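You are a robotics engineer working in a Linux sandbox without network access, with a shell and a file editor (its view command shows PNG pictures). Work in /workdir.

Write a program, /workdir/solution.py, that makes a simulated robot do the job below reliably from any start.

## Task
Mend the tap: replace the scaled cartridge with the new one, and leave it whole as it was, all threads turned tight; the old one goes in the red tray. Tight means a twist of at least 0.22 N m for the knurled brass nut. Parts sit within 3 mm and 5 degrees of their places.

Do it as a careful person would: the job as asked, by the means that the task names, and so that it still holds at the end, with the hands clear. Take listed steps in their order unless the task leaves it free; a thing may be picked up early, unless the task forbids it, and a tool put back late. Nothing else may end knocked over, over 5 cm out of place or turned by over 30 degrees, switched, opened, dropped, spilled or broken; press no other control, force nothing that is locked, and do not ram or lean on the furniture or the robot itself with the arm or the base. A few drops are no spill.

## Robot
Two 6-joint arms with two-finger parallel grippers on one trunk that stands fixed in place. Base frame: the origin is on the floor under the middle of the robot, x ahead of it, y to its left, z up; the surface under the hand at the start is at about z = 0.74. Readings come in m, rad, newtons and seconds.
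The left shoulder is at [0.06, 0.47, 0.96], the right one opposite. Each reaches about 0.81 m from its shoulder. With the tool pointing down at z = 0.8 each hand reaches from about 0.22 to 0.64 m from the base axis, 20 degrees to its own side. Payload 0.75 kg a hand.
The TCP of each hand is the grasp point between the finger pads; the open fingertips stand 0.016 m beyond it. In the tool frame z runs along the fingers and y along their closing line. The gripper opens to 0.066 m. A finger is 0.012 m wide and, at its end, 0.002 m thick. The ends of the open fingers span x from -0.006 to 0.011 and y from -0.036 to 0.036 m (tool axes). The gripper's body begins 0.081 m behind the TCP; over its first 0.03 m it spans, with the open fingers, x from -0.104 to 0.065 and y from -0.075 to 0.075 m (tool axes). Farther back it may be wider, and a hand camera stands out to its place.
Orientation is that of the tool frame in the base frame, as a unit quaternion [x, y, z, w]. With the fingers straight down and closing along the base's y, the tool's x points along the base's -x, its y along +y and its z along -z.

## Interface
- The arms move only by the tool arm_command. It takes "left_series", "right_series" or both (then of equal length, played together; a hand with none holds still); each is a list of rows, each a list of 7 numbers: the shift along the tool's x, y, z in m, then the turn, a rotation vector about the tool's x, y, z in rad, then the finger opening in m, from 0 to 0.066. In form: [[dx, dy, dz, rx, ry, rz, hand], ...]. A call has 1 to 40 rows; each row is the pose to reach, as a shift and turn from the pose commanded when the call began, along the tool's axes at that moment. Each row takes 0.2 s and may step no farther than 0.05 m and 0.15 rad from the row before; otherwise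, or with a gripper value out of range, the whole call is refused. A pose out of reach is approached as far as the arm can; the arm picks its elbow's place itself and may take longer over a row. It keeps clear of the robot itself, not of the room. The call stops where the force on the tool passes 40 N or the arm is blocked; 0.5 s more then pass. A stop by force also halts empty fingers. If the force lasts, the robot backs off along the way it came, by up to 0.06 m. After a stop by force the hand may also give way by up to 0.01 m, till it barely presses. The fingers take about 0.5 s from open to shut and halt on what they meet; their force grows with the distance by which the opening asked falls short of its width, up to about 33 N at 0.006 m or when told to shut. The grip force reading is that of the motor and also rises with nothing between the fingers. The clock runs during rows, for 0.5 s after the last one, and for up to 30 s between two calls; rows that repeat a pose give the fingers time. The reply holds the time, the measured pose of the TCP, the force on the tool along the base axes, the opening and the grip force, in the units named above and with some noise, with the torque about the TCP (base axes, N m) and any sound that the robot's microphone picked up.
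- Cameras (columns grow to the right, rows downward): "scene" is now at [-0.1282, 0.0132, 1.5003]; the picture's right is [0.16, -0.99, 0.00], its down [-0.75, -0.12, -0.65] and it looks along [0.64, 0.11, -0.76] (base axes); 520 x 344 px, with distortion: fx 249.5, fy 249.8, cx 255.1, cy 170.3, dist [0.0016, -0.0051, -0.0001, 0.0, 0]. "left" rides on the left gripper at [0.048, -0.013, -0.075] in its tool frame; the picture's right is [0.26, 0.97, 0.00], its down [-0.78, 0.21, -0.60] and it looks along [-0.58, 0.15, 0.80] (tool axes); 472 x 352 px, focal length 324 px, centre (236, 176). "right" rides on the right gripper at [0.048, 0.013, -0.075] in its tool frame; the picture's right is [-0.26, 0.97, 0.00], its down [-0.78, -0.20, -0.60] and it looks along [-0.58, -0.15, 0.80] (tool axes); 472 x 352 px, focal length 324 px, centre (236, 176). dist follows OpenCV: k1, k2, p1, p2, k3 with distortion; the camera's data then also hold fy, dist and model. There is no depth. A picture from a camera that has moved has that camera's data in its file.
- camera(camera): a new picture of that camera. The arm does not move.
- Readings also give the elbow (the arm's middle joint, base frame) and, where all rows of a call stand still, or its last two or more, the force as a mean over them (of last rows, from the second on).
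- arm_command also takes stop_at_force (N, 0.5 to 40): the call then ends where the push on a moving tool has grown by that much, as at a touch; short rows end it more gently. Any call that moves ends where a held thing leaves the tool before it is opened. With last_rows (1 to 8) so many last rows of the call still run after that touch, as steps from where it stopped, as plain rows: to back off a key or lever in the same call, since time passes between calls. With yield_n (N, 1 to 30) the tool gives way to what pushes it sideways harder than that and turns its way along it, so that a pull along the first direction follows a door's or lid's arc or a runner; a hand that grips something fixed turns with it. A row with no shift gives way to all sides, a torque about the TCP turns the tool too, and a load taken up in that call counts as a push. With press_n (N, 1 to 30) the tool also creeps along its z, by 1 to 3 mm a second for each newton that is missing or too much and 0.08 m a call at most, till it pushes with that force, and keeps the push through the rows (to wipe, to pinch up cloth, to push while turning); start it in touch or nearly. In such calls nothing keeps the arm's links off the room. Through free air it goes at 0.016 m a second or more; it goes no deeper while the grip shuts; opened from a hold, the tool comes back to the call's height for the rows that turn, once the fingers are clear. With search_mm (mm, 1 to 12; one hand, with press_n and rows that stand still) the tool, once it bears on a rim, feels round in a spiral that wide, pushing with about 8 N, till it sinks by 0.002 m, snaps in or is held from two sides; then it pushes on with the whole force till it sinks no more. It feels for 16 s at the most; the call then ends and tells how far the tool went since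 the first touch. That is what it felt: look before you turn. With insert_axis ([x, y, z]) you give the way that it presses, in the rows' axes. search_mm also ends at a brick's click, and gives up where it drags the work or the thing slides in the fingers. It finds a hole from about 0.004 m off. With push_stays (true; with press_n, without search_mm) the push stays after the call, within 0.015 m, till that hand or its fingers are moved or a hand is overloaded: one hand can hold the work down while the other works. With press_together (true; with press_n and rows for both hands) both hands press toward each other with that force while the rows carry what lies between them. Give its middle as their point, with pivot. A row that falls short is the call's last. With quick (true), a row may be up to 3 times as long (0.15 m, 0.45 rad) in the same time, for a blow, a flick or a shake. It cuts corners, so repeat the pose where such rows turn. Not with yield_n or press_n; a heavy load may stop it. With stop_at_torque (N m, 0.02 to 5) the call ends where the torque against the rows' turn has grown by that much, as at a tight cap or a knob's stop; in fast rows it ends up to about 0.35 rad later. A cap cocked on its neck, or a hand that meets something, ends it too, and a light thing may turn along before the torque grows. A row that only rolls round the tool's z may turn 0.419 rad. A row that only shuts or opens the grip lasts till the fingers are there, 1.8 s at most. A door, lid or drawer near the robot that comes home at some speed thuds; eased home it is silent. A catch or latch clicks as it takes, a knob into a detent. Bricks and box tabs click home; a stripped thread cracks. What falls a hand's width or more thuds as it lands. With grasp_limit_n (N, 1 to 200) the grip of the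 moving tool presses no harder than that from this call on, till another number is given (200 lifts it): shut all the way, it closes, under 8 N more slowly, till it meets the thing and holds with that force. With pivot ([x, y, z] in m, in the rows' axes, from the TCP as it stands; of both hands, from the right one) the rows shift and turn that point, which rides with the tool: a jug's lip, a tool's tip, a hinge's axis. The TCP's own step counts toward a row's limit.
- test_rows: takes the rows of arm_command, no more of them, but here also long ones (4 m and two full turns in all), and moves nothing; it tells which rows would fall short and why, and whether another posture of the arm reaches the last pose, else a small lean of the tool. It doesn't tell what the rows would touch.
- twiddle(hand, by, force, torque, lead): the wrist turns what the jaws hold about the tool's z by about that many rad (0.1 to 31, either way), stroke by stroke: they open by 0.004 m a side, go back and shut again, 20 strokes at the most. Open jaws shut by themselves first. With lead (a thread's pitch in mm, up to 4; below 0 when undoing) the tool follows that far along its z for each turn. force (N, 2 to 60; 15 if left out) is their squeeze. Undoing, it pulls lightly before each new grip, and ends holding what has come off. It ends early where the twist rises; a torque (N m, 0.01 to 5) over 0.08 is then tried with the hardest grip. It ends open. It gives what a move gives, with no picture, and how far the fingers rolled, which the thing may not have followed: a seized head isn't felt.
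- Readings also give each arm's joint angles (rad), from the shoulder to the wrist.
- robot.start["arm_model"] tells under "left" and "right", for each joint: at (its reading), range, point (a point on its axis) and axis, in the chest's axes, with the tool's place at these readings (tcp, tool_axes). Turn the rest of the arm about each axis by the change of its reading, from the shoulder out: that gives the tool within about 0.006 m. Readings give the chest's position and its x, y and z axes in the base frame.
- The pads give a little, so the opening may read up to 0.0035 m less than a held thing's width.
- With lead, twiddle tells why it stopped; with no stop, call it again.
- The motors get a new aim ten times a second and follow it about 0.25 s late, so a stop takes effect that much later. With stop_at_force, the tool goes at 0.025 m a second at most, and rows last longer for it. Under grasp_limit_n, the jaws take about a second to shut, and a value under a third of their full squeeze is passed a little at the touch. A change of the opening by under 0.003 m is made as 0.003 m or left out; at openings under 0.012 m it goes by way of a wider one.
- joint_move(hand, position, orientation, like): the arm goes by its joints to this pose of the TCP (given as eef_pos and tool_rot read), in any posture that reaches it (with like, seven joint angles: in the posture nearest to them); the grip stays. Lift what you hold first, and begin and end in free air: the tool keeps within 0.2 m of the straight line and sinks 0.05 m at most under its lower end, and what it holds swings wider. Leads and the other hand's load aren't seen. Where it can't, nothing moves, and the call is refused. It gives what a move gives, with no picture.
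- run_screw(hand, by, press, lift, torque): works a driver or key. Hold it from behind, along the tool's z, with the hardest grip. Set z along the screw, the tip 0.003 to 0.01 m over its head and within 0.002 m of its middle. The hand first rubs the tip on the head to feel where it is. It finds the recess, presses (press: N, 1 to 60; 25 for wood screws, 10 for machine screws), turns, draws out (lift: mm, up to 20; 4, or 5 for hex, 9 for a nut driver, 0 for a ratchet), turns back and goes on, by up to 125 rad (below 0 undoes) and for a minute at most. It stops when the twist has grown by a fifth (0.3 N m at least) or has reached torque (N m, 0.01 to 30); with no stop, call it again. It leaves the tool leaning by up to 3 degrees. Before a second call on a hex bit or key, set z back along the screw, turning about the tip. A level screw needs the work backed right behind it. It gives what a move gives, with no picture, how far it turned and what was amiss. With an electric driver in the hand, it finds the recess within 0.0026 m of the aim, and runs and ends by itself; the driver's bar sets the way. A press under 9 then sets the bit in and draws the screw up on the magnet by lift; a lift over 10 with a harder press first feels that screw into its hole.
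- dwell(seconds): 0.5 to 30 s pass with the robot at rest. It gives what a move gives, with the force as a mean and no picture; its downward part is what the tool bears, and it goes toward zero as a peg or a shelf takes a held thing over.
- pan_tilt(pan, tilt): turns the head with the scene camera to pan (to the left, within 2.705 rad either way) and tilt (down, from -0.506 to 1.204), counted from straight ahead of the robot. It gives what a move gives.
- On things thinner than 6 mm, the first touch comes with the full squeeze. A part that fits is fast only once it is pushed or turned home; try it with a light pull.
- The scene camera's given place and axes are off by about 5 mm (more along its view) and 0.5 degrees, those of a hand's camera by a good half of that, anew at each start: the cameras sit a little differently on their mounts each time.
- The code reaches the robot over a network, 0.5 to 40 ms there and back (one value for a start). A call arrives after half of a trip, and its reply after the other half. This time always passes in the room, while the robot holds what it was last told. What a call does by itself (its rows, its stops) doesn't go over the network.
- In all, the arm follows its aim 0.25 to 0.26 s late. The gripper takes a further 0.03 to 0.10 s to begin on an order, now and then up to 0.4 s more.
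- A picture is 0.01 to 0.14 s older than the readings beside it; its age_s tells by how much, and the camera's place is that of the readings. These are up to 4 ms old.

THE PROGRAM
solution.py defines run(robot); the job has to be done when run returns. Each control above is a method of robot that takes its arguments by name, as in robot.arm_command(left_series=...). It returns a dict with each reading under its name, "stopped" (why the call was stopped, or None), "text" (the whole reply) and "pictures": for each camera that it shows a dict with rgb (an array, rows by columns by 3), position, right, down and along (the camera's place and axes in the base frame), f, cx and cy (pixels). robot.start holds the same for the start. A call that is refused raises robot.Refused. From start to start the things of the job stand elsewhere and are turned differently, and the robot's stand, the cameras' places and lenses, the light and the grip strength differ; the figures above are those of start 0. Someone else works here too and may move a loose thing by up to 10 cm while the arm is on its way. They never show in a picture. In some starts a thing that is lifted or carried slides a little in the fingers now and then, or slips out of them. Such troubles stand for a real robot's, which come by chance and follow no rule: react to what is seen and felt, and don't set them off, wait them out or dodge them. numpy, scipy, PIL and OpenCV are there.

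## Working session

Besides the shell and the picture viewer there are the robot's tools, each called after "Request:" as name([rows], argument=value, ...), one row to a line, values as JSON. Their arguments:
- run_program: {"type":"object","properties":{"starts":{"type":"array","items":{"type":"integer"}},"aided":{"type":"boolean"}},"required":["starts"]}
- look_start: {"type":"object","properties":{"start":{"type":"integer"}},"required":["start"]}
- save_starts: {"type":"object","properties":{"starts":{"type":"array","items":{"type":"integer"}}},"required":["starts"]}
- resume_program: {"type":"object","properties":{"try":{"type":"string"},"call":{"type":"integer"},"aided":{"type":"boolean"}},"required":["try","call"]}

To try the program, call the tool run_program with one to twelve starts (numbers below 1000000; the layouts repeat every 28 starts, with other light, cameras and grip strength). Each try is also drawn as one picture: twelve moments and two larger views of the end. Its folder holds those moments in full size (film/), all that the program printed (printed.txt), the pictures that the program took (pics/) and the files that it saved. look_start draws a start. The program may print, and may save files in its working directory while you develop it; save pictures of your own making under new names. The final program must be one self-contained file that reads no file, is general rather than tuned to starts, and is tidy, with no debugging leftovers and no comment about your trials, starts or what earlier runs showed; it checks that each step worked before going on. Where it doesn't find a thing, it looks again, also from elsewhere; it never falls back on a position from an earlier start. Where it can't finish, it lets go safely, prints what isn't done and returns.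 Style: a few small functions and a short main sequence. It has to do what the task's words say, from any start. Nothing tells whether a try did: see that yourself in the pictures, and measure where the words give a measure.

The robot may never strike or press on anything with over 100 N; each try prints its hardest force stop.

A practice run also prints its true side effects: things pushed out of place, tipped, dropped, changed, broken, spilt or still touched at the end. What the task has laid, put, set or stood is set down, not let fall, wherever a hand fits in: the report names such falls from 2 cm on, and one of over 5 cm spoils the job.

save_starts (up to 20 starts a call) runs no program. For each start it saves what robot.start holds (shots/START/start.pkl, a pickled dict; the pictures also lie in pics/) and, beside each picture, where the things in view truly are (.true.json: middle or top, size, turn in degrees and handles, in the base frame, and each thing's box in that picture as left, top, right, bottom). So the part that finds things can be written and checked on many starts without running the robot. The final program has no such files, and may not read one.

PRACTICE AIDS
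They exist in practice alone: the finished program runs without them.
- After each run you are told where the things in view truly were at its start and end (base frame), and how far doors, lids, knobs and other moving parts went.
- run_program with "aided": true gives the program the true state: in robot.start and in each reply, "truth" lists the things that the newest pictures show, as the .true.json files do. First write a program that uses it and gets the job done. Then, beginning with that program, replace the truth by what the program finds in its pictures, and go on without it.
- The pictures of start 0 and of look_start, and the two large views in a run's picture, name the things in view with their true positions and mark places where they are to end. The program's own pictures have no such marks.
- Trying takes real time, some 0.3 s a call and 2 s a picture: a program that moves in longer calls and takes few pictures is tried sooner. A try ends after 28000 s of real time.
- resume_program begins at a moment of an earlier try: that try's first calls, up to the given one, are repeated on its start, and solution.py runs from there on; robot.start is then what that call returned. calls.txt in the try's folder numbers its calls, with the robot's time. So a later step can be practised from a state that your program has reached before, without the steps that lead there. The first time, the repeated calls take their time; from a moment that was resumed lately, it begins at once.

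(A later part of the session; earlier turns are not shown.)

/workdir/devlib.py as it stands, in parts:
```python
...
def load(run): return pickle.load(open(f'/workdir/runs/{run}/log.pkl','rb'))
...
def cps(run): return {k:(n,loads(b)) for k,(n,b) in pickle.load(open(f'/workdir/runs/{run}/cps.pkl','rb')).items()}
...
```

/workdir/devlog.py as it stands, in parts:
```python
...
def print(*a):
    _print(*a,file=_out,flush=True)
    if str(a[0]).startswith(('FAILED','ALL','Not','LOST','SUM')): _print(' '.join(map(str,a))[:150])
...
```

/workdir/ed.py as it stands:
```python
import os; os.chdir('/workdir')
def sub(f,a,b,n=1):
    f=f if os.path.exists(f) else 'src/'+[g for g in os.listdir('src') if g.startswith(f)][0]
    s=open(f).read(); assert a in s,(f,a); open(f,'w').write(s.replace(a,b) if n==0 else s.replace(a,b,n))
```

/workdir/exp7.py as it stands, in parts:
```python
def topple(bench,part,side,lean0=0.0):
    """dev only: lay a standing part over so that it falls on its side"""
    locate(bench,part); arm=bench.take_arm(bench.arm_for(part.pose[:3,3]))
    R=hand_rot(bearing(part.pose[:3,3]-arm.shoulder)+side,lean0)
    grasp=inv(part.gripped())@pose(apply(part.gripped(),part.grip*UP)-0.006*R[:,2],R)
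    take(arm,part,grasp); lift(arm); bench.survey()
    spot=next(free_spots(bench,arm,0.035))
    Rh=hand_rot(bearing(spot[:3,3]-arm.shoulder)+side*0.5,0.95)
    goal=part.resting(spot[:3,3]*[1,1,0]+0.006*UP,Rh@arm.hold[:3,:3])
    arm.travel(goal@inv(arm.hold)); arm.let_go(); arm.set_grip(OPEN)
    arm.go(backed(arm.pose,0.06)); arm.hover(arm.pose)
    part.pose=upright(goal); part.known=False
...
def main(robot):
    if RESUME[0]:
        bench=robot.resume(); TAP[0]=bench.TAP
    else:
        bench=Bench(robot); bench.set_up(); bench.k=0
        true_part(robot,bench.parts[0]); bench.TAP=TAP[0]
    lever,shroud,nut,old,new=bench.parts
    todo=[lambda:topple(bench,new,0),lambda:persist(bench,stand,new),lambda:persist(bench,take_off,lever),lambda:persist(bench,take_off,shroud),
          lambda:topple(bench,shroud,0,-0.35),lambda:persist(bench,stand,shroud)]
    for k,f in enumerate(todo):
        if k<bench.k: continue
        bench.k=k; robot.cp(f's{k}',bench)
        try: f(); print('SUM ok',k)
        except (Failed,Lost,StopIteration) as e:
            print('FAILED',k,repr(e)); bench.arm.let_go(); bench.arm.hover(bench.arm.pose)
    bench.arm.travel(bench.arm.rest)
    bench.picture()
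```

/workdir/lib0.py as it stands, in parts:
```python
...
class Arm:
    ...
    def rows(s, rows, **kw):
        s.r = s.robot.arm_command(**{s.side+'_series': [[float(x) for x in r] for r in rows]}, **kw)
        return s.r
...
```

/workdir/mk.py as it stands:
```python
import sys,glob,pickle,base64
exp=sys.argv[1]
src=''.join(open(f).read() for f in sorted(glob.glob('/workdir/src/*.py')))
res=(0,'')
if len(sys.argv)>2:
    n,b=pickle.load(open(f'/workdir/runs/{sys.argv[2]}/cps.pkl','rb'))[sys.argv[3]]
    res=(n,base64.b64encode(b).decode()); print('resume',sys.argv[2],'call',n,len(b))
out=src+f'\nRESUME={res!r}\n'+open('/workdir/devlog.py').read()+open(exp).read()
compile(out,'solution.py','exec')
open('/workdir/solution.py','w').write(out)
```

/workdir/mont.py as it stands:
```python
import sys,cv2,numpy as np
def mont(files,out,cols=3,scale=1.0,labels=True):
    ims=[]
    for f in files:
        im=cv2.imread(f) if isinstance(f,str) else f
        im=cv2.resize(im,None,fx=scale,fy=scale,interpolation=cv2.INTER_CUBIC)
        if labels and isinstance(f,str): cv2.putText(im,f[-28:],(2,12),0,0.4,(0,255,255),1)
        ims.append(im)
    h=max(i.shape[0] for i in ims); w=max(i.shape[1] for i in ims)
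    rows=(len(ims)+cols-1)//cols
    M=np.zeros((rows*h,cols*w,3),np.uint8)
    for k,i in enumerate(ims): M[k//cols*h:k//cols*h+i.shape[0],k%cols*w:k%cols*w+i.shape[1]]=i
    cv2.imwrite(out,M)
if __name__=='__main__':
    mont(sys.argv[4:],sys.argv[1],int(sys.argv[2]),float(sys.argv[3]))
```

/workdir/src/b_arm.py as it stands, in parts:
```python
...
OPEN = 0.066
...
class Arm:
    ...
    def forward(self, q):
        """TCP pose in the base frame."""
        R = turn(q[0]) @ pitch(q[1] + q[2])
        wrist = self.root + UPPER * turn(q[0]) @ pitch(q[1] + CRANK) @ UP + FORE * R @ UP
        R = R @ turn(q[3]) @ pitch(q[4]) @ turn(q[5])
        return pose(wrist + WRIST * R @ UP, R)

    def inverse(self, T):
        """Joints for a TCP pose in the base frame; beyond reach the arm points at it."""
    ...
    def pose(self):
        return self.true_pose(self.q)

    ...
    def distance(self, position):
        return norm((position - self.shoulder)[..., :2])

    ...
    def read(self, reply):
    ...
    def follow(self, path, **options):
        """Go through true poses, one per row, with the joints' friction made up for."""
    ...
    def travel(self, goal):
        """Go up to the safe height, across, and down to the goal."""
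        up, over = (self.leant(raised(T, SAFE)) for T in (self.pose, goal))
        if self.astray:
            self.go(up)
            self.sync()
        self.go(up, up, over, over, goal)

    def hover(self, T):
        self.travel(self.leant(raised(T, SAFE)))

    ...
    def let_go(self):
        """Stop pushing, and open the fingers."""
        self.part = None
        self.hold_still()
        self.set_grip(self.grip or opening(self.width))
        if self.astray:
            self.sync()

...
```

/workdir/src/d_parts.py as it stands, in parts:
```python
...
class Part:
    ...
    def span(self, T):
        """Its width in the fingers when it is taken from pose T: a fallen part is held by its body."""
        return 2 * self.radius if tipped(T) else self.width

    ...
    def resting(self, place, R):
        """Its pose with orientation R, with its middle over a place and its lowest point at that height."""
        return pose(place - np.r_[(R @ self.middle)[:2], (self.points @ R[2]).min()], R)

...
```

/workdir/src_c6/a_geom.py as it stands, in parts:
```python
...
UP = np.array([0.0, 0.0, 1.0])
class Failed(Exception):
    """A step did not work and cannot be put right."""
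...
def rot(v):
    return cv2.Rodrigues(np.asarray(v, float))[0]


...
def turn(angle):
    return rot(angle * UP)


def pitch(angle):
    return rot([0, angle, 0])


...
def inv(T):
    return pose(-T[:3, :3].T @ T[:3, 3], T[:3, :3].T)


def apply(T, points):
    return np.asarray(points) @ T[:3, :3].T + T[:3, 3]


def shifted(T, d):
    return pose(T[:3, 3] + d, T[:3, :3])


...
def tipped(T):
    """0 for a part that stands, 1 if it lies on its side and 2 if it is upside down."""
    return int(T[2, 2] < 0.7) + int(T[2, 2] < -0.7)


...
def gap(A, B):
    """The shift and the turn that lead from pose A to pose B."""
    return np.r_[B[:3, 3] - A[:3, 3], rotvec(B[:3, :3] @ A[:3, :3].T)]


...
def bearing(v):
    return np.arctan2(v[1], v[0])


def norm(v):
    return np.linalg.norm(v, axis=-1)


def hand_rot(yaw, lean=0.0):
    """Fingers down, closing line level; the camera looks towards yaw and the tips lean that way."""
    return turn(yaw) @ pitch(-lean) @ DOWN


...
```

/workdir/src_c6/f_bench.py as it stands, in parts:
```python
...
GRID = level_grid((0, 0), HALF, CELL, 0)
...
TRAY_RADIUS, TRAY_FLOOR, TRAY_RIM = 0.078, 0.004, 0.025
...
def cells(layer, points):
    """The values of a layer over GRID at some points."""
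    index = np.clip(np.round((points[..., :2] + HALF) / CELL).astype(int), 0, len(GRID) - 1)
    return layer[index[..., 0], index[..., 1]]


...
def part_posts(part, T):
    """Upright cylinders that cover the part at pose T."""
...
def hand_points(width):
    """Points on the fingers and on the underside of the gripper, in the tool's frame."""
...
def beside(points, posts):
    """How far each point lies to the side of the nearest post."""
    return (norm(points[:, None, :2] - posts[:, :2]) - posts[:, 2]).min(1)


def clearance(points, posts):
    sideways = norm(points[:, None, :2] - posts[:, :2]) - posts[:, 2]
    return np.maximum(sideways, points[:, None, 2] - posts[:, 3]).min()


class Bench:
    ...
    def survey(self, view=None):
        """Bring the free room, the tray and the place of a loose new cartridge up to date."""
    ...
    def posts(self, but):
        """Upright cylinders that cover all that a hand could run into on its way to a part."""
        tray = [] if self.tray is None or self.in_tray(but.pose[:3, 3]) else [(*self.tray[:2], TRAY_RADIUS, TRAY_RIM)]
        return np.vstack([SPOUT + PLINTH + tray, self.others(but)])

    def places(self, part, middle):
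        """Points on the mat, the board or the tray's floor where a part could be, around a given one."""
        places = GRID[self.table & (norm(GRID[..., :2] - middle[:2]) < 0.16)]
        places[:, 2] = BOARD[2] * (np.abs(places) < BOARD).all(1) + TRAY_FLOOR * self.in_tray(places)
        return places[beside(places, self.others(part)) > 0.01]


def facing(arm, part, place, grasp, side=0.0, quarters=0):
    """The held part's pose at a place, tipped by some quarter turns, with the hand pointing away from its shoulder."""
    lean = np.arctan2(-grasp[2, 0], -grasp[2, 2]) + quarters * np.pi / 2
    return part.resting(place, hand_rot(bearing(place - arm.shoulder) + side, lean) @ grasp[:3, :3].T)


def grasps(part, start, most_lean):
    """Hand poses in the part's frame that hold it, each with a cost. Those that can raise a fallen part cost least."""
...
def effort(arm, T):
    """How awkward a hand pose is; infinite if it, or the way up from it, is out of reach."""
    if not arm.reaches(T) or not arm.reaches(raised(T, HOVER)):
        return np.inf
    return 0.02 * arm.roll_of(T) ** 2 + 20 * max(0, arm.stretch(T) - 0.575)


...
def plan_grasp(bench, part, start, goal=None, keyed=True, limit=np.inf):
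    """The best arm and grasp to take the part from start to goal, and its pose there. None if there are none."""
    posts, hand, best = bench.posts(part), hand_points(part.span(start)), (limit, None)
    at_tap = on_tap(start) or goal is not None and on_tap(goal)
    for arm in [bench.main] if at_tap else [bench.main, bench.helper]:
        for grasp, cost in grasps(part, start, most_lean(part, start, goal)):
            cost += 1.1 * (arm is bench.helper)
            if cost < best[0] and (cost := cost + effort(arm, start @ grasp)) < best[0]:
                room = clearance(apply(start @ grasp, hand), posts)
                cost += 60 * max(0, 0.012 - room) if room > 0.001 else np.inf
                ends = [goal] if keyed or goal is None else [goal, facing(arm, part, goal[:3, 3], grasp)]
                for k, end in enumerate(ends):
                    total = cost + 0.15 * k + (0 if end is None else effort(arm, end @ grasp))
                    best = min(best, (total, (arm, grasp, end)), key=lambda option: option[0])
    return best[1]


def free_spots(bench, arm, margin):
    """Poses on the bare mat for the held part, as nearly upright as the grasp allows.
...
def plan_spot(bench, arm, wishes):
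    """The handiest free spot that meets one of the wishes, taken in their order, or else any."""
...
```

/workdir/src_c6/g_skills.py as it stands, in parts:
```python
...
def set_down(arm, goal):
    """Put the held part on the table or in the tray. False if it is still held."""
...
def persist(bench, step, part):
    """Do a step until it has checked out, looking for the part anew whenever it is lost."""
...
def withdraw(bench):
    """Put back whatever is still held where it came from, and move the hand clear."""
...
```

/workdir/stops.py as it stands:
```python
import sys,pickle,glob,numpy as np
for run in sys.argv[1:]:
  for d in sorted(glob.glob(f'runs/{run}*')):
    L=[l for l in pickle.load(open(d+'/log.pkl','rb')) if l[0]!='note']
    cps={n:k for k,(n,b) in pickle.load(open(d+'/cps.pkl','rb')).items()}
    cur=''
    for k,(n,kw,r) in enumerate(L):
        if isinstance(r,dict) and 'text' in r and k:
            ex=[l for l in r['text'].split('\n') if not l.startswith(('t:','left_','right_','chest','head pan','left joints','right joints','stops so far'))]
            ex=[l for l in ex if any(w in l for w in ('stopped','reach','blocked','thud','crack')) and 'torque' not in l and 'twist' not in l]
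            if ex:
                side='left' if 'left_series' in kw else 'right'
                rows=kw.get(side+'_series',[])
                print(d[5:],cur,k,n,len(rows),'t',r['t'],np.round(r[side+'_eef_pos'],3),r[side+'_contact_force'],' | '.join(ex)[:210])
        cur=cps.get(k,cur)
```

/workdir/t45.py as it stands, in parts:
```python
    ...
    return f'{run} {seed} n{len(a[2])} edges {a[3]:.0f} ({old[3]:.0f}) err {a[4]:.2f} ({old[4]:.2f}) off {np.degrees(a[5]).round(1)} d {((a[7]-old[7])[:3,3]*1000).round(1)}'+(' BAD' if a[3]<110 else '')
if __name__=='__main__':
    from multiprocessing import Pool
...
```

```bash
cd /workdir && grep -v "^  slide" runs/038_start2007/log.txt | cut -c1-220; echo; grep -v "^  slide" runs/038_start2029/log.txt | cut -c1-220 | head -12;  OMP_NUM_THREADS=1 python3 stops.py 038; tail -3 runs/038_start2005/log.txt | cut -c1-200
```

```text
calib left 8 156.25 0.2570017848513675 [-0.12  0.14 -0.49  0.29  0.86  3.28] [-0.0026  0.      0.0045] [0.4605 0.03   0.7428]
CP s0 25
   SEEN scan 0 new cartridge 0.76 p[-96.8  60.5   0.2] yaw82.9 tilt[-0.1  0.1] moved[11.6  1.6  0.2] TRUTHERR[-0.4  0.1  0.2] -124 truetilt 0 call 29
   SEEN scan 0 new cartridge 0.70 p[-96.6  59.9  -0.6] yaw-163.0 tilt[-0.  -0.1] moved[11.8  1.  -0.6] TRUTHERR[-0.3 -0.4 -0.6] -10 truetilt 0 call 31
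   SEEN scan True new cartridge 0.86 p[-95.3  60.7  -0.1] yaw-153.0 tilt[0.1 0. ] moved[13.1  1.8 -0.1] TRUTHERR[ 1.   0.3 -0.1] -0 truetilt 0 call 34
   SEEN see new cartridge 0.86 p[-96.1  60.2  -0.1] yaw-148.4 tilt[0. 0.] moved[-0.8 -0.5 -0. ] TRUTHERR[ 0.2 -0.1 -0.1] 5 truetilt 0 call 37
   SEEN see new cartridge 0.82 p[-95.8  60.   -1.1] yaw-149.1 tilt[-0.1  0.1] moved[ 0.3 -0.2 -1. ] TRUTHERR[ 0.5 -0.3 -1.1] 4 truetilt 0 call 42
shut t86.1 p[-96.2  60.   67.4] tilt[ 0.  -0.3] yaw-46.5 F[-1.3 -0.3  0.6] M[ 0.01 -0.06 -0.03] w7.8 ff33.0
SUM ok 0
CP s1 55
STEP stand new cartridge
   SEEN scan False new cartridge nothing 59
   SEEN scan 1 new cartridge 0.77 p[ 94.  299.4  15.8] yaw-109.6 tilt[-54.   19.2] moved[29.7  0.3 15.8] TRUTHERR[ 30.6 -12.1  32.8] -91 truetilt 90 call 63
   SEEN scan True new cartridge 0.64 p[ 95.4 302.2  21. ] yaw-109.5 tilt[-54.   19.1] moved[31.1  3.1 21. ] TRUTHERR[31.9 -9.3 38. ] -90 truetilt 90 call 66
   SEEN scan 1 new cartridge 0.63 p[ 93.1 297.7  18.9] yaw-109.1 tilt[-54.2  18.7] moved[28.8 -1.4 18.9] TRUTHERR[ 29.7 -13.8  35.9] -90 truetilt 90 call 68
   SEEN scan True new cartridge 0.68 p[ 93.8 300.   17.4] yaw-109.8 tilt[-53.9  19.4] moved[29.5  0.8 17.4] TRUTHERR[ 30.3 -11.6  34.4] -91 truetilt 90 call 70
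agreed 0.7387679314060042 [[-0.3349 -0.0355 -0.9416  0.094 ]
 [-0.9365 -0.0983  0.3367  0.2993]
 [-0.1045  0.9945 -0.0003  0.016 ]
 [ 0.      0.      0.      1.    ]]
   SEEN see new cartridge 0.77 p[ 94.2 299.6  16.4] yaw-109.2 tilt[-54.1  18.7] moved[0.2 0.4 0.5] TRUTHERR[ 30.8 -11.9  33.4] -90 truetilt 90 call 73
   SEEN see new cartridge 0.82 p[ 94.1 299.3  15.7] yaw-109.3 tilt[-54.1  18.8] moved[-0.1 -0.3 -0.7] TRUTHERR[ 30.7 -12.2  32.7] -90 truetilt 90 call 78
shut t171.3 p[ 73.5 306.   24.8] tilt[-1.8 -0. ] yaw-19.5 F[-5.6  1.9  0.5] M[ 0.01 -0.08 -0.04] w36.3 ff32.5
   SEEN hand [0.73, 0.75, 0.74] new cartridge 0.73 p[109.8 292.5 185. ] yaw-139.5 tilt[-37.2  43.6] moved[-0.6 -1.9  0.4] TRUTHERR[ 19.7 -24.5  33. ] -99 truetilt 91 call 88
   SEEN see new cartridge 0.76 p[110.7 295.1  16.9] yaw-139.1 tilt[-37.6  43.2] moved[ 0.  -0.1  0.6] TRUTHERR[ 20.7 -24.8  33.9] -90 truetilt 90 call 100
LOST t197.8 p[ 97.8 313.3 195.2] tilt[0.1 0.1] yaw-47.6 F[-0.8  0.  -7.2] M[-0.02 -0.34  0.04] w55.2 ff0.1
CP lost101 101
STEP stand new cartridge
   SEEN scan 1 new cartridge 0.63 p[109.5 294.5  18.5] yaw-139.1 tilt[-37.5  43.3] moved[ 29.3 -10.4  18.5] TRUTHERR[ 19.5 -25.4  35.5] -90 truetilt 90 call 108
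   SEEN scan True new cartridge 0.78 p[110.4 294.7  15.8] yaw-138.6 tilt[-37.9  43. ] moved[ 30.2 -10.2  15.8] TRUTHERR[ 20.4 -25.1  32.8] -90 truetilt 90 call 110
   SEEN scan True new cartridge 0.61 p[111.  296.5  19.2] yaw-139.8 tilt[-37.   43.8] moved[30.8 -8.4 19.2] TRUTHERR[ 21.  -23.4  36.2] -91 truetilt 90 call 113
   SEEN scan 1 new cartridge 0.75 p[110.  293.4  17.6] yaw-139.7 tilt[-37.1  43.7] moved[ 29.8 -11.5  17.6] TRUTHERR[ 20.  -26.4  34.6] -91 truetilt 90 call 115
   SEEN scan True new cartridge 0.70 p[110.5 295.2  17.6] yaw-139.8 tilt[-37.   43.8] moved[30.4 -9.7 17.6] TRUTHERR[ 20.5 -24.7  34.6] -91 truetilt 90 call 117
agreed 0.7912051787313458 [[-0.7491 -0.0373 -0.6614  0.1104]
 [-0.6597 -0.0501  0.7499  0.2947]
 [-0.0611  0.998   0.0129  0.016 ]
 [ 0.      0.      0.      1.    ]]
   SEEN see new cartridge 0.82 p[112.  294.7  16.8] yaw-139.4 tilt[-37.3  43.5] moved[1.6 0.  0.9] TRUTHERR[ 22.1 -25.2  33.8] -90 truetilt 90 call 120
   SEEN see new cartridge 0.91 p[112.4 294.8  16.8] yaw-138.8 tilt[-37.7  43.1] moved[ 0.4  0.1 -0. ] TRUTHERR[ 22.5 -25.   33.8] -90 truetilt 90 call 125
shut t273.4 p[ 92.9 317.2  22.5] tilt[ 29.1 -34.4] yaw-49.7 F[-3.4 -0.9  0.2] M[-0.04 -0.04  0.06] w36.3 ff33.1
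   SEEN hand [0.66, 0.66, 0.66] new cartridge 0.66 p[ 25.7 349.9 161. ] yaw-105.2 tilt[ 0.2 -0.6] moved[ 1.5  0.2 -2.2] TRUTHERR[0.8 1.4 0. ] -9 truetilt 4 call 133
   SEEN see new cartridge 0.89 p[ 26.7 343.8  -0.8] yaw-97.8 tilt[ 0.1 -0.1] moved[ 1.7 -4.4 -1.2] TRUTHERR[ 0.9  0.3 -0.8] -2 truetilt 0 call 144
LOST t300.8 p[ 59.7 340.  193.3] tilt[-29.    6.3] yaw-12.2 F[ 2.4 -1.1 -5.5] M[-0.08 -0.32 -0.05] w54.6 ff0.0
CP lost145 145
STEP stand new cartridge
   SEEN scan True new cartridge 0.82 p[ 26.7 343.7  -0.4] yaw-89.3 tilt[-0.1  0. ] moved[18.   7.7 -0.4] TRUTHERR[ 0.9  0.2 -0.4] 7 truetilt 0 call 152
SUM ok 1
CP s2 152
STEP take_off lever
   SEEN see lever 0.70 p[ -0.3  -0.1 113.8] yaw-0.2 tilt[ 0.  -0.1] moved[-0.3 -0.1  0.8] TRUTHERR[-0.3 -0.1  0.3] -0 truetilt 0 call 155
   SEEN see lever 0.60 p[ -0.2  -0.  113.4] yaw0.3 tilt[ 0.3 -0.1] moved[ 0.1  0.  -0.4] TRUTHERR[-0.2 -0.  -0.1] 0 truetilt 0 call 160
shut t325.3 p[ -0.3   0.1 135. ] tilt[ 7.8 -4.7] yaw-28.5 F[-10.2   9.9   0.5] M[-0.33 -0.26 -0.01] w47.1 ff32.3
   SEEN hand [0.68, 0.69, 0.7] lever 0.68 p[-58.4 347.3 176.1] yaw-20.8 tilt[-0.7  0.2] moved[-0.1  0.1  0.1] TRUTHERR[0.8 0.5 1.6] 0 truetilt 1 call 171
   SEEN see lever 0.79 p[-59.  347.7   0.3] yaw-21.4 tilt[-0.3 -0.2] moved[ 0.2 -0.5  0.5] TRUTHERR[ 1.3 -0.1  0.8] -0 truetilt 0 call 182
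SUM ok 2
CP s3 183
STEP take_off shroud
   SEEN see shroud 0.74 p[-0.8  0.3 69.8] yaw0.0 tilt[0. 0.] moved[-0.8  0.3 -0.2] TRUTHERR[-0.8  0.3 -0.7] 0 truetilt 0 call 185
   SEEN see shroud 0.71 p[-0.7  0.  69.3] yaw0.0 tilt[0. 0.] moved[ 0.1 -0.2 -0.4] TRUTHERR[-0.7  0.  -1.2] 0 truetilt 0 call 190
shut t364.3 p[ -0.9   0.8 100.2] tilt[ 6.1 -6.1] yaw-45.4 F[-4.1  4.9 -0.5] M[-0.3  -0.19 -0.01] w51.0 ff33.2
   SEEN hand [0.85, 0.85, 0.82] shroud 0.85 p[-119.6   83.4  166.3] yaw-6.5 tilt[-0.3  0.6] moved[ 0.3 -0.3 -0. ] TRUTHERR[ 0.4 -0.6 -0.2] 1 truetilt 0 call 200
   SEEN see shroud 0.82 p[-120.    84.    -0.3] yaw-6.4 tilt[0.1 0. ] moved[-0.7 -0.1  0.9] TRUTHERR[-0.  -0.  -0.8] 1 truetilt 0 call 212
SUM ok 3
CP s4 213
   SEEN see shroud 0.84 p[-119.6   84.1   -0.2] yaw-6.4 tilt[0.1 0.1] moved[0.4 0.1 0.2] TRUTHERR[ 0.4  0.1 -0.7] 1 truetilt 0 call 215
   SEEN see shroud 0.86 p[-119.6   83.8   -0.7] yaw-6.4 tilt[0.2 0.1] moved[-0.  -0.3 -0.5] TRUTHERR[ 0.4 -0.2 -1.2] 1 truetilt 0 call 220
shut t403.8 p[-119.3   79.9   30.9] tilt[-12.   15.3] yaw-52.5 F[-0.  -0.2  0.1] M[0.3  0.16 0.01] w51.0 ff32.6
SUM ok 4
CP s5 236
STEP stand shroud
   SEEN scan True shroud 0.39 p[19.  63.9 43.6] yaw51.3 tilt[-35.5 -45. ] moved[138.8 -16.5  12.6] call 240
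   SEEN scan True shroud 0.34 p[25.6 59.7 39.1] yaw47.4 tilt[-36.2 -44.4] moved[145.5 -20.7   8. ] call 244
   SEEN scan True shroud 0.74 p[-175.1  152.7   41.5] yaw-179.6 tilt[ 0.9 -0.1] moved[-55.2  72.3  10.5] call 248
   SEEN scan True shroud 0.62 p[-176.9  151.5   41.4] yaw179.6 tilt[-0.4 -0.6] moved[-57.   71.   10.4] call 250
   SEEN scan True shroud 0.73 p[-174.5  153.9   43.6] yaw-180.0 tilt[-0.2 -0.1] moved[-54.6  73.4  12.6] call 252
agreed 0.737300704228299 [[-1.     -0.0003  0.005  -0.1748]
 [-0.0003  0.9999 -0.012   0.153 ]
 [-0.005  -0.012  -0.9999  0.0415]
 [ 0.      0.      0.      1.    ]]
   SEEN see shroud 0.91 p[-175.8  152.1   39.9] yaw179.7 tilt[ 0.  -0.6] moved[-0.9 -0.9 -1.6] call 254
   SEEN see shroud 0.75 p[-175.7  152.1   39.4] yaw179.4 tilt[-0.  -0.6] moved[ 0.1  0.  -0.4] call 259
shut t491.7 p[-172.4  149.1   24.4] tilt[-24.6  24.9] yaw-45.3 F[-6.3  6.5  0. ] M[-0.2  -0.12  0.1 ] w51.6 ff32.6
FAILED 5 Failed('there is no room on the table for the shroud')

calib right 8 166.5 0.20079304371846127 [-0.05 -0.29 -0.01  4.81 -0.86 -0.61] [ 0.0048 -0.0036  0.0035] [ 0.4047 -0.0574  0.7433]
CP s0 25
   SEEN scan 0 new cartridge 0.83 p[-136.9 -149.6   -0.4] yaw116.6 tilt[-0.3 -0. ] moved[ 11.8 -12.9  -0.4] TRUTHERR[-0.5 -0.1 -0.4] -80 truetilt 0 call 29
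   SEEN scan True new cartridge 0.80 p[-134.5 -149.3    0.4] yaw-165.1 tilt[-0.  -0.4] moved[ 14.2 -12.6   0.4] TRUTHERR[1.9 0.1 0.4] -2 truetilt 0 call 31
   SEEN see new cartridge 0.89 p[-140.4 -153.8   -0.2] yaw-162.0 tilt[ 0.2 -0.2] moved[-5.9 -4.5 -0.6] TRUTHERR[22.  26.7 -0.2] 1 truetilt 0 call 34
   SEEN see new cartridge 0.06 p[-140.  -161.1    3.5] yaw-159.6 tilt[ 0.2 -0.2] moved[ 0.5 -7.3  3.7] TRUTHERR[30.5 29.3  3.5] 3 truetilt 0 call 39
FAILED 0 Lost()
CP s1 41
STEP stand new cartridge
SUM ok 1
CP s2 41
STEP take_off lever
038_start2007 s1 58 arm_command 14 t 107.3 [0.463 0.369 0.939] [2.6, 2.9, -3.8] left hand out of reach, approached as far as the arm can: row 3 (row 3: the arm can't take that pose from this posture; short by 0.009 m and 0.087 rad)
038_start2007 s5 239 arm_command 14 t 424.8 [0.286 0.18  0.938] [3.2, 2.5, -4.0] left hand out of reach, approached as far as the arm can: row 3 (row 3: the arm can't take that pose from this posture; short by 0.007 m and 0.087 rad)
038_start2007 s5 243 arm_command 26 t 430.8 [0.288 0.183 0.933] [-2.8, 6.2, -0.3] left hand out of reach, approached as far as the arm can: row 3 (row 3: the arm can't take that pose from this posture; short by 0.012 m and 0.07 rad)
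038_start2007 s5 269 arm_command 3 t 502.9 [0.289 0.178 0.896] [-5.9, 6.7, 0.2] heard: thud
shut t61.8 p[  47.  -138.7   68. ] tilt[0.2 0.1] yaw37.0 F[-7.  -5.7 -0.1] M[ 0.23 -0.16 -0.04] w7.8 ff32.9
  slide 9 lift t62.7 p[  46.5 -139.    75. ] tilt[ 0.  -0.1] yaw37.0 F[-1.2 -0.5 -7.5] M[ 0.17 -0.26  0.03] w7.8 ff32.8 err[-0.5 -0.3  7. ] [-0.2  0.2  0. ]
  slide 16 lift t63.6 p[  46.4 -139.    82. ] tilt[ 0.  -0.1] yaw37.0 F[-0.3  0.2 -7.4] M[ 0.18 -0.24  0.03] w7.8 ff33.4 err[-0.6 -0.3 14. ] [-0.2  0.2  0. ]
```

View /workdir/runs/038_start2007/film.png

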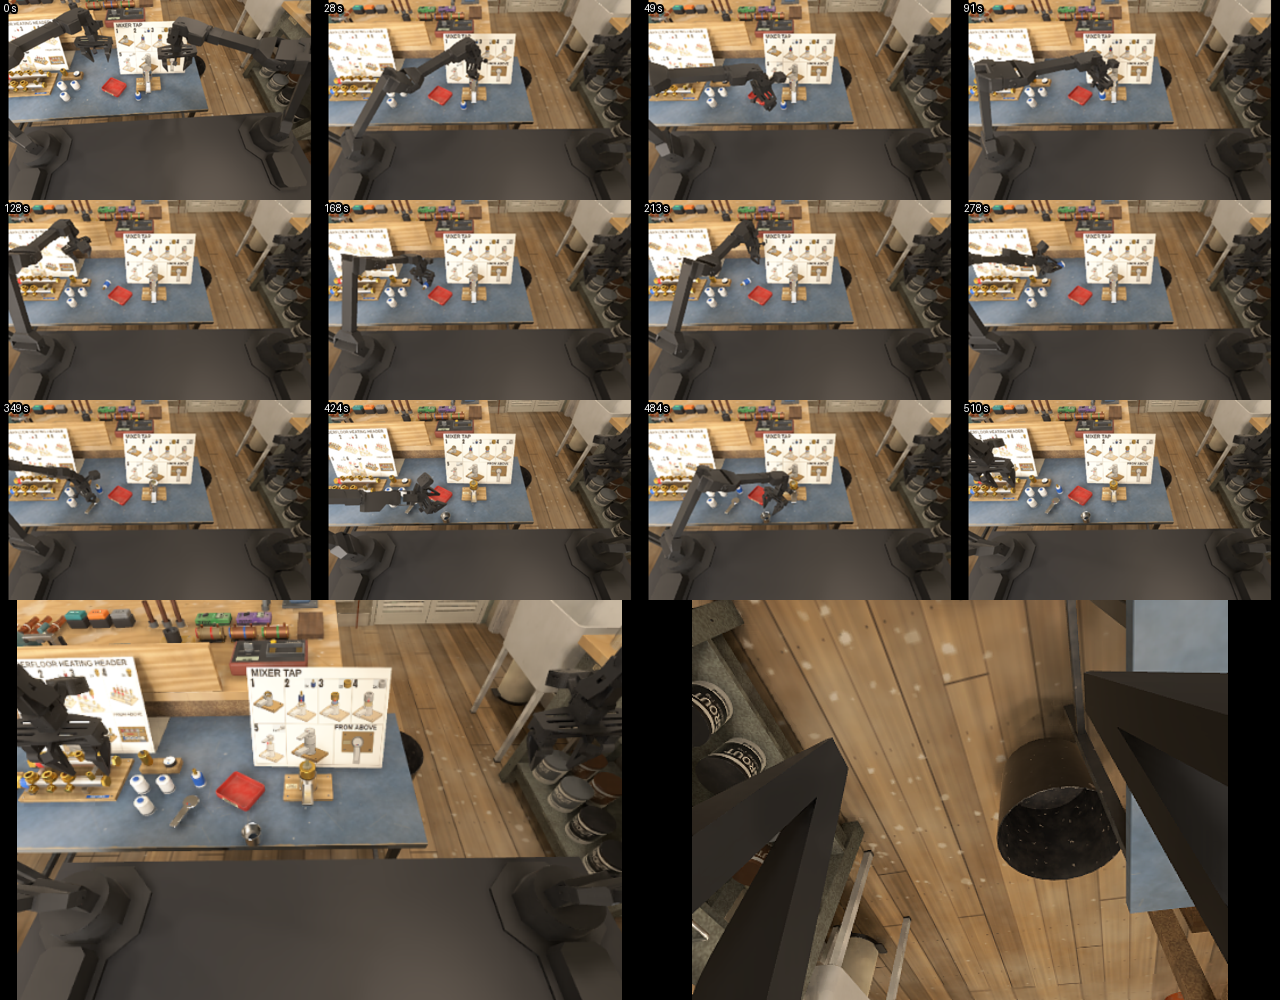

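```bash
cd /workdir && cat > p10.py <<'E'
from ed import sub
sub('b_','''            step = gap(self.forward(rows[-1]), self.forward(aim))
            n = int(max(norm(step[:3]) / 0.043, norm(step[3:]) / 0.135)) + 1
            rows += list(np.linspace(rows[-1], aim, n + 1)[1:])
''','''            T = self.forward(rows[-1])
            step = gap(T, self.forward(aim))
            n = int(max(norm(step[:3]) / 0.043, norm(step[3:]) / 0.135)) + 1
            rows += [self.inverse(moved(T, step * k / n)) for k in range(1, n)] + [aim]
''')
sub('a_','''def wrap(angle):''','''def moved(T, step):
    return pose(T[:3, 3] + step[:3], rot(step[3:]) @ T[:3, :3])


def wrap(angle):''')
sub('g_','''        arm.follow([pose(T[:3, 3] + height * UP + trim[:3], rot(trim[3:]) @ T[:3, :3])])
''','''        arm.follow([moved(shifted(T, height * UP), trim)])
''')
E
python3 p10.py; cat > t48.py <<'E'
from devlib import *
import time,os
def trial(run,name,kind,seed):
    b=cps(run)['s5'][1]; rng=np.random.default_rng(seed)
    part=[p for p in b.parts if p.name==name][0]
    if name=='new cartridge': pass
    P=GRID[b.table&(b.room>0.03)&(norm(GRID[...,:2])<0.25)]; P=P[beside(P,b.posts(part))>0.03]
    R=turn(rng.uniform(-3.2,3.2))@pitch(kind*np.pi/2)
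    part.pose=part.resting(P[rng.integers(len(P))],R); o=[]
    for k in range(5):
        if not tipped(part.pose): return 'ok',o
        plan=plan_grasp(b,part,part.pose)
        if plan is None: return 'nograsp',o
        arm,g,_=plan; arm.part,arm.hold,arm.width=part,inv(g),part.span(part.pose); b.arm=arm
        o.append((arm is b.main,round(float(np.arccos(-g[2,2])),2)))
        try: part.pose=plan_spot(b,arm,())
        except Failed: return 'noroom',o
    return 'toomany',o
if __name__=='__main__':
    from multiprocessing import Pool
    from collections import Counter
    runs=[r for r in sorted(os.listdir('runs')) if r[:3] in('036','037') and 's5' in pickle.load(open(f'runs/{r}/cps.pkl','rb'))]
    for name,kind in (('new cartridge',1),('nut',1),('shroud',2)):
        t=time.time()
        with Pool(2) as p: R=p.starmap(trial,[(r,name,kind,s+10*k) for k,r in enumerate(runs) for s in range(2)])
        print(name,kind,Counter((r,len(o)) for r,o in R),round(time.time()-t),[o for r,o in R if r!='ok'][:6],flush=True)
E
OMP_NUM_THREADS=1 timeout 550 python3 t48.py
```

```text
new cartridge 1 Counter({('ok', 2): 9, ('ok', 1): 8, ('noroom', 1): 6, ('noroom', 2): 3, ('nograsp', 0): 2}) 19 [[(True, 0.92)], [(False, 1.57)], [(True, 0.67)], [(True, 1.57), (True, 0.92)], [], [(True, 1.57)]]
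nut 1 Counter({('ok', 1): 8, ('noroom', 1): 7, ('noroom', 2): 7, ('ok', 2): 3, ('nograsp', 0): 3}) 11 [[(True, 0.67)], [], [(False, 1.57), (True, 0.67)], [(True, 0.92)], [(False, 1.17), (True, 0.67)], [(True, 0.67)]]
shroud 2 Counter({('noroom', 1): 14, ('ok', 2): 7, ('noroom', 2): 7}) 15 [[(True, 2.24)], [(False, 2.49)], [(True, 2.24)], [(False, 2.49)], [(True, 2.24)], [(True, 2.49)]]
```

```bash
cd /workdir && cat > p11.py <<'E'
from ed import sub
sub('f_','''        for side in (0, 0.6, -0.6, 1.3, -1.3, 2.1, -2.1) if room[k] > part.radius + 0.008 and 0.27 < out[k] < 0.75 else ():
            spot = facing(arm, part, places[k], grasp, side, quarters)
            if effort(arm, spot @ grasp) < np.inf:
                points, own = apply(spot @ grasp, hand), part_posts(part, spot)
                if ((cells(bench.room, own) - own[:, 2]).min() > 0.6 * margin
                        and cells(bench.room, points[points[:, 2] < 0.06]).min(initial=1) > 0.2 * margin
                        and min(clearance(points, posts), beside(own, posts).min() - part.radius) > margin):
                    yield spot
''','''        for side in SIDES if room[k] > part.radius + 0.008 and 0.27 < out[k] < 0.75 else ():
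            spot = facing(arm, part, places[k], grasp, side, quarters)
            if effort(arm, spot @ grasp) < np.inf:
                points, own = apply(spot @ grasp, hand), part_posts(part, spot)
                low = points[(points[:, 2] < 0.06) & cells(bench.table, points) & (beside(points, posts) > 0.03)]
                if ((cells(bench.room, own) - own[:, 2]).min() > 0.6 * margin
                        and cells(bench.room, low).min(initial=1) > 0.2 * margin
                        and min(clearance(points, posts), beside(own, posts).min() - part.radius) > margin):
                    yield spot
''')
sub('f_','''TRAY_RADIUS, TRAY_FLOOR, TRAY_RIM = 0.078, 0.004, 0.025
''','''TRAY_RADIUS, TRAY_FLOOR, TRAY_RIM = 0.078, 0.004, 0.025
SIDES = (0, 0.6, -0.6, 1.3, -1.3, 2.1, -2.1, 2.7, -2.7)                           # rolls of the hand to try
''')
sub('f_','''    for wish in (*wishes, lambda spot: True):
        for margin in (0.025, 0.012):
            for spot in free_spots(bench, arm, margin):
                if plan_grasp(bench, arm.part, spot, limit=1) if tipped(spot) else wish(spot):
                    return spot
    raise Failed(f'there is no room on the table for the {arm.part.name}')
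''','''    raisable = lambda spot: not tipped(spot) or plan_grasp(bench, arm.part, spot, limit=1.9)
    for wish in (*wishes, raisable, lambda spot: True):
        for margin in (0.025, 0.012):
            for spot in free_spots(bench, arm, margin):
                if wish(spot):
                    return spot
''')
sub('f_','''    """The handiest free spot that meets one of the wishes, taken in their order, or else any."""''','''    """The handiest free spot that meets one of the wishes, taken in their order, or else any. None if there is none."""''')
sub('g_','''    for _ in range(3):
        bench.survey()
        if set_down(bench.arm, plan_spot(bench, bench.arm, wishes)):
            return
''','''    """Set the held part down on the mat; if no room shows, the arm may be hiding it."""
    for _ in range(4):
        bench.survey()
        spot = plan_spot(bench, bench.arm, wishes)
        if spot is None:
            bench.arm.travel(bench.arm.rest)
        elif set_down(bench.arm, spot):
            return
''')
E
python3 p11.py; sed -i "s/        try: part.pose=plan_spot(b,arm,())/        part.pose=plan_spot(b,arm,())/; s/        except Failed: return 'noroom',o/        if part.pose is None: return 'noroom',o/" t48.py
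python3 - <<'E'
s=open('/workdir/t48.py').read()
s=s.replace("    part=[p for p","    if CLEARMAP:\n        b.room=cps(run)['s0'][1].room\n    part=[p for p").replace("def trial","CLEARMAP=len(sys.argv)>1\ndef trial")
open('/workdir/t48.py','w').write(s)
E
OMP_NUM_THREADS=1 timeout 280 python3 t48.py;  OMP_NUM_THREADS=1 timeout 280 python3 t48.py 1
```

```text
new cartridge 1 Counter({('ok', 2): 15, ('ok', 1): 11, ('nograsp', 0): 2}) 16 [[], []]
nut 1 Counter({('ok', 1): 15, ('ok', 2): 10, ('nograsp', 0): 3}) 10 [[], [], []]
shroud 2 Counter({('ok', 2): 24, ('ok', 3): 2, ('noroom', 1): 2}) 25 [[(True, 2.49)], [(True, 2.49)]]
new cartridge 1 Counter({('ok', 1): 12, ('ok', 2): 11, ('nograsp', 0): 5}) 12 [[], [], [], [], []]
nut 1 Counter({('ok', 1): 14, ('ok', 2): 12, ('nograsp', 0): 2}) 13 [[], []]
shroud 2 Counter({('ok', 2): 27, ('ok', 3): 1}) 28 []
```

```bash
cd /workdir && cat > t49.py <<'E'
from devlib import *
import os
runs=[r for r in sorted(os.listdir('runs')) if r[:3] in('036','037') and 's5' in pickle.load(open(f'runs/{r}/cps.pkl','rb'))]
n=0;N=0
for run in runs:
    b=cps(run)['s5'][1]; rng=np.random.default_rng(1); part=b.parts[-1]; b.room=cps(run)['s0'][1].room
    for k in range(10):
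        P=GRID[b.table&(b.room>0.02)&(norm(GRID[...,:2])<0.22)]; P=P[beside(P,b.posts(part))>0.02]
        part.pose=part.resting(P[rng.integers(len(P))],turn(rng.uniform(-3.2,3.2))@pitch(np.pi/2)); N+=1
        if plan_grasp(b,part,part.pose) is None:
            n+=1; posts=b.posts(part); hand=hand_points(part.span(part.pose)); o=[]
            for arm in b.arms:
                for g,c in grasps(part,part.pose,1):
                    if effort(arm,part.pose@g)<9:
                        pts=apply(part.pose@g,hand); cl=np.maximum(norm(pts[:,None,:2]-posts[:,:2])-posts[:,2],pts[:,None,2]-posts[:,3]); i,j=np.unravel_index(cl.argmin(),cl.shape)
                        o.append((round(cl.min()*1000),'finger' if i<32 else 'body',posts[j].round(2).tolist()))
            print(run,part.pose[:2,3].round(2),[round(float(a.distance(part.pose[:3,3])),2) for a in b.arms],len(o),max(o,default=None))
print(n,N)
E
OMP_NUM_THREADS=1 python3 t49.py
```

```text
036_start1000 [ 0.08 -0.17] [0.77, 0.65] 0 None
036_start1000 [ 0.1  -0.14] [0.76, 0.68] 0 None
036_start1000 [-0.1   0.05] [0.49, 0.69] 2 (-5, 'finger', [-0.09, 0.0, 0.02, 0.06])
036_start1002 [ 0.09 -0.08] [0.8, 0.58] 3 (-10, 'finger', [0.18, -0.12, 0.02, 0.07])
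036_start1002 [0.1  0.13] [0.65, 0.72] 0 None
036_start1002 [ 0.07 -0.06] [0.77, 0.58] 1 (-6, 'body', [0.0, 0.0, 0.03, 0.08])
036_start1012 [0.07 0.21] [0.55, 0.93] 5 (-1, 'finger', [0.12, 0.2, 0.02, 0.02])
036_start1012 [ 0.1  -0.15] [0.78, 0.69] 0 None
036_start1012 [-0.11  0.08] [0.46, 0.72] 1 (-7, 'finger', [-0.15, 0.05, 0.03, 0.04])
036_start1012 [0.08 0.11] [0.6, 0.86] 3 (0, 'finger', [0.12, 0.14, 0.02, 0.02])
036_start1017 [0.08 0.19] [0.54, 0.82] 2 (-2, 'body', [0.2, 0.22, 0.02, 0.15])
036_start1017 [-0.14 -0.02] [0.53, 0.54] 12 (-2, 'finger', [-0.09, 0.0, 0.02, 0.06])
036_start1017 [0.05 0.17] [0.52, 0.79] 5 (-5, 'finger', [0.05, 0.21, 0.01, 0.02])
037_start2000 [0.02 0.13] [0.7, 0.57] 2 (0, 'finger', [0.0, 0.02, 0.06, 0.01])
037_start2000 [ 0.08 -0.13] [0.95, 0.51] 5 (-3, 'finger', [0.05, -0.14, 0.03, 0.04])
037_start2000 [0.06 0.08] [0.77, 0.57] 1 (-6, 'body', [0.0, 0.0, 0.03, 0.08])
037_start2000 [-0.15  0.  ] [0.74, 0.36] 9 (0, 'body', [-0.11, 0.2, 0.08, 0.02])
037_start2002 [-0.07  0.12] [0.53, 0.61] 7 (-4, 'finger', [-0.12, 0.07, 0.02, 0.03])
037_start2002 [ 0.05 -0.1 ] [0.78, 0.54] 5 (-3, 'body', [0.0, 0.0, 0.03, 0.08])
037_start2006 [-0.03 -0.11] [0.55, 0.6] 8 (0, 'finger', [0.0, -0.02, 0.06, 0.01])
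037_start2006 [ 0.02 -0.13] [0.59, 0.61] 3 (-3, 'body', [-0.1, -0.13, 0.02, 0.02])
037_start2006 [-0.14  0.09] [0.32, 0.73] 3 (0, 'finger', [-0.09, 0.19, 0.08, 0.02])
037_start2006 [0.03 0.18] [0.41, 0.87] 8 (-4, 'finger', [-0.09, 0.19, 0.08, 0.02])
037_start2011 [ 0.09 -0.1 ] [0.74, 0.57] 6 (-7, 'finger', [0.14, -0.06, 0.02, 0.07])
037_start2011 [-0.14  0.03] [0.51, 0.52] 8 (-2, 'finger', [-0.09, 0.0, 0.02, 0.06])
037_start2012 [-0.   -0.11] [0.74, 0.45] 8 (0, 'finger', [0.0, -0.02, 0.06, 0.01])
037_start2012 [ 0.08 -0.15] [0.81, 0.49] 6 (-1, 'finger', [0.14, -0.14, 0.02, 0.04])
037_start2012 [-0.16 -0.14] [0.71, 0.32] 8 (0, 'finger', [-0.08, -0.13, 0.03, 0.04])
037_start2012 [-0.14  0.17] [0.43, 0.61] 4 (-3, 'finger', [-0.07, 0.23, 0.08, 0.02])
037_start2014 [0.06 0.15] [0.53, 0.85] 5 (-1, 'body', [0.1, 0.25, 0.03, 0.04])
037_start2014 [ 0.08 -0.14] [0.72, 0.63] 2 (0, 'body', [0.12, 0.02, 0.02, 0.04])
037_start2014 [-0.09 -0.04] [0.54, 0.6] 6 (0, 'finger', [0.0, -0.02, 0.06, 0.01])
037_start2021 [ 0.08 -0.03] [0.57, 0.72] 3 (-6, 'body', [0.0, 0.0, 0.03, 0.08])
037_start2021 [0.1  0.19] [0.47, 0.92] 1 (-12, 'body', [0.24, 0.2, 0.02, 0.18])
037_start2021 [0.07 0.07] [0.5, 0.8] 6 (-6, 'finger', [0.08, 0.13, 0.02, 0.03])
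037_start2021 [ 0.1  -0.12] [0.64, 0.67] 3 (-2, 'finger', [0.14, -0.1, 0.02, 0.03])
037_start2021 [-0.12 -0.01] [0.41, 0.64] 6 (0, 'finger', [-0.09, 0.0, 0.02, 0.06])
037_start2026 [-0.07  0.1 ] [0.55, 0.6] 8 (0, 'finger', [-0.07, 0.21, 0.08, 0.02])
037_start2026 [ 0.03 -0.18] [0.83, 0.49] 2 (-3, 'finger', [0.03, -0.24, 0.03, 0.04])
037_start2027 [-0.06 -0.15] [0.76, 0.38] 2 (-4, 'finger', [-0.05, -0.19, 0.01, 0.02])
037_start2027 [0.06 0.19] [0.55, 0.71] 5 (-4, 'finger', [0.1, 0.18, 0.02, 0.02])
037_start2027 [-0.14  0.18] [0.43, 0.61] 4 (-7, 'finger', [-0.05, 0.21, 0.08, 0.02])
42 140
```

```bash
cd /workdir && python3 - <<'E'
from ed import sub
sub('f_','''cost += 60 * max(0, 0.012 - room) if room > 0.001 else np.inf''','''cost += 60 * max(0, 0.012 - room) + 3 * (room < 0.001) if room > -0.006 else np.inf''')
s=open('exp7.py').read()
a=s.index("    spot=next(free_spots"); b=s.index("    arm.travel(goal@inv")
s=s[:a]+'''    for spot in free_spots(bench,arm,0.04):
        goals=[part.resting(spot[:3,3]*[1,1,0]+0.004*UP,hand_rot(bearing(spot[:3,3]-arm.shoulder)+sd,0.9)@arm.hold[:3,:3]) for sd in (0.9,-0.9,0.5,-0.5,0)]
        goals=[g for g in goals if effort(arm,g@inv(arm.hold))<9 and clearance(apply(g@inv(arm.hold),hand_points(OPEN)),bench.posts(part))>0.01]
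        if goals: goal=goals[0]; break
'''+s[b:]
s=s.replace("lambda:topple(bench,new,0)","lambda:persist(bench,lambda b,p:topple(b,p,0) or 1,new)").replace("lambda:topple(bench,shroud,0,-0.35)","lambda:persist(bench,lambda b,p:topple(b,p,0,-0.35) or 1,shroud)")
s=s.replace("print('FAILED',k,repr(e)); bench.arm.let_go(); bench.arm.hover(bench.arm.pose)","print('FAILED',k,repr(e)); withdraw(bench)")
open('exp7.py','w').write(s)
E
OMP_NUM_THREADS=1 python3 t49.py | tail -1; python3 mk.py exp7.py
```

```text
9 140
```

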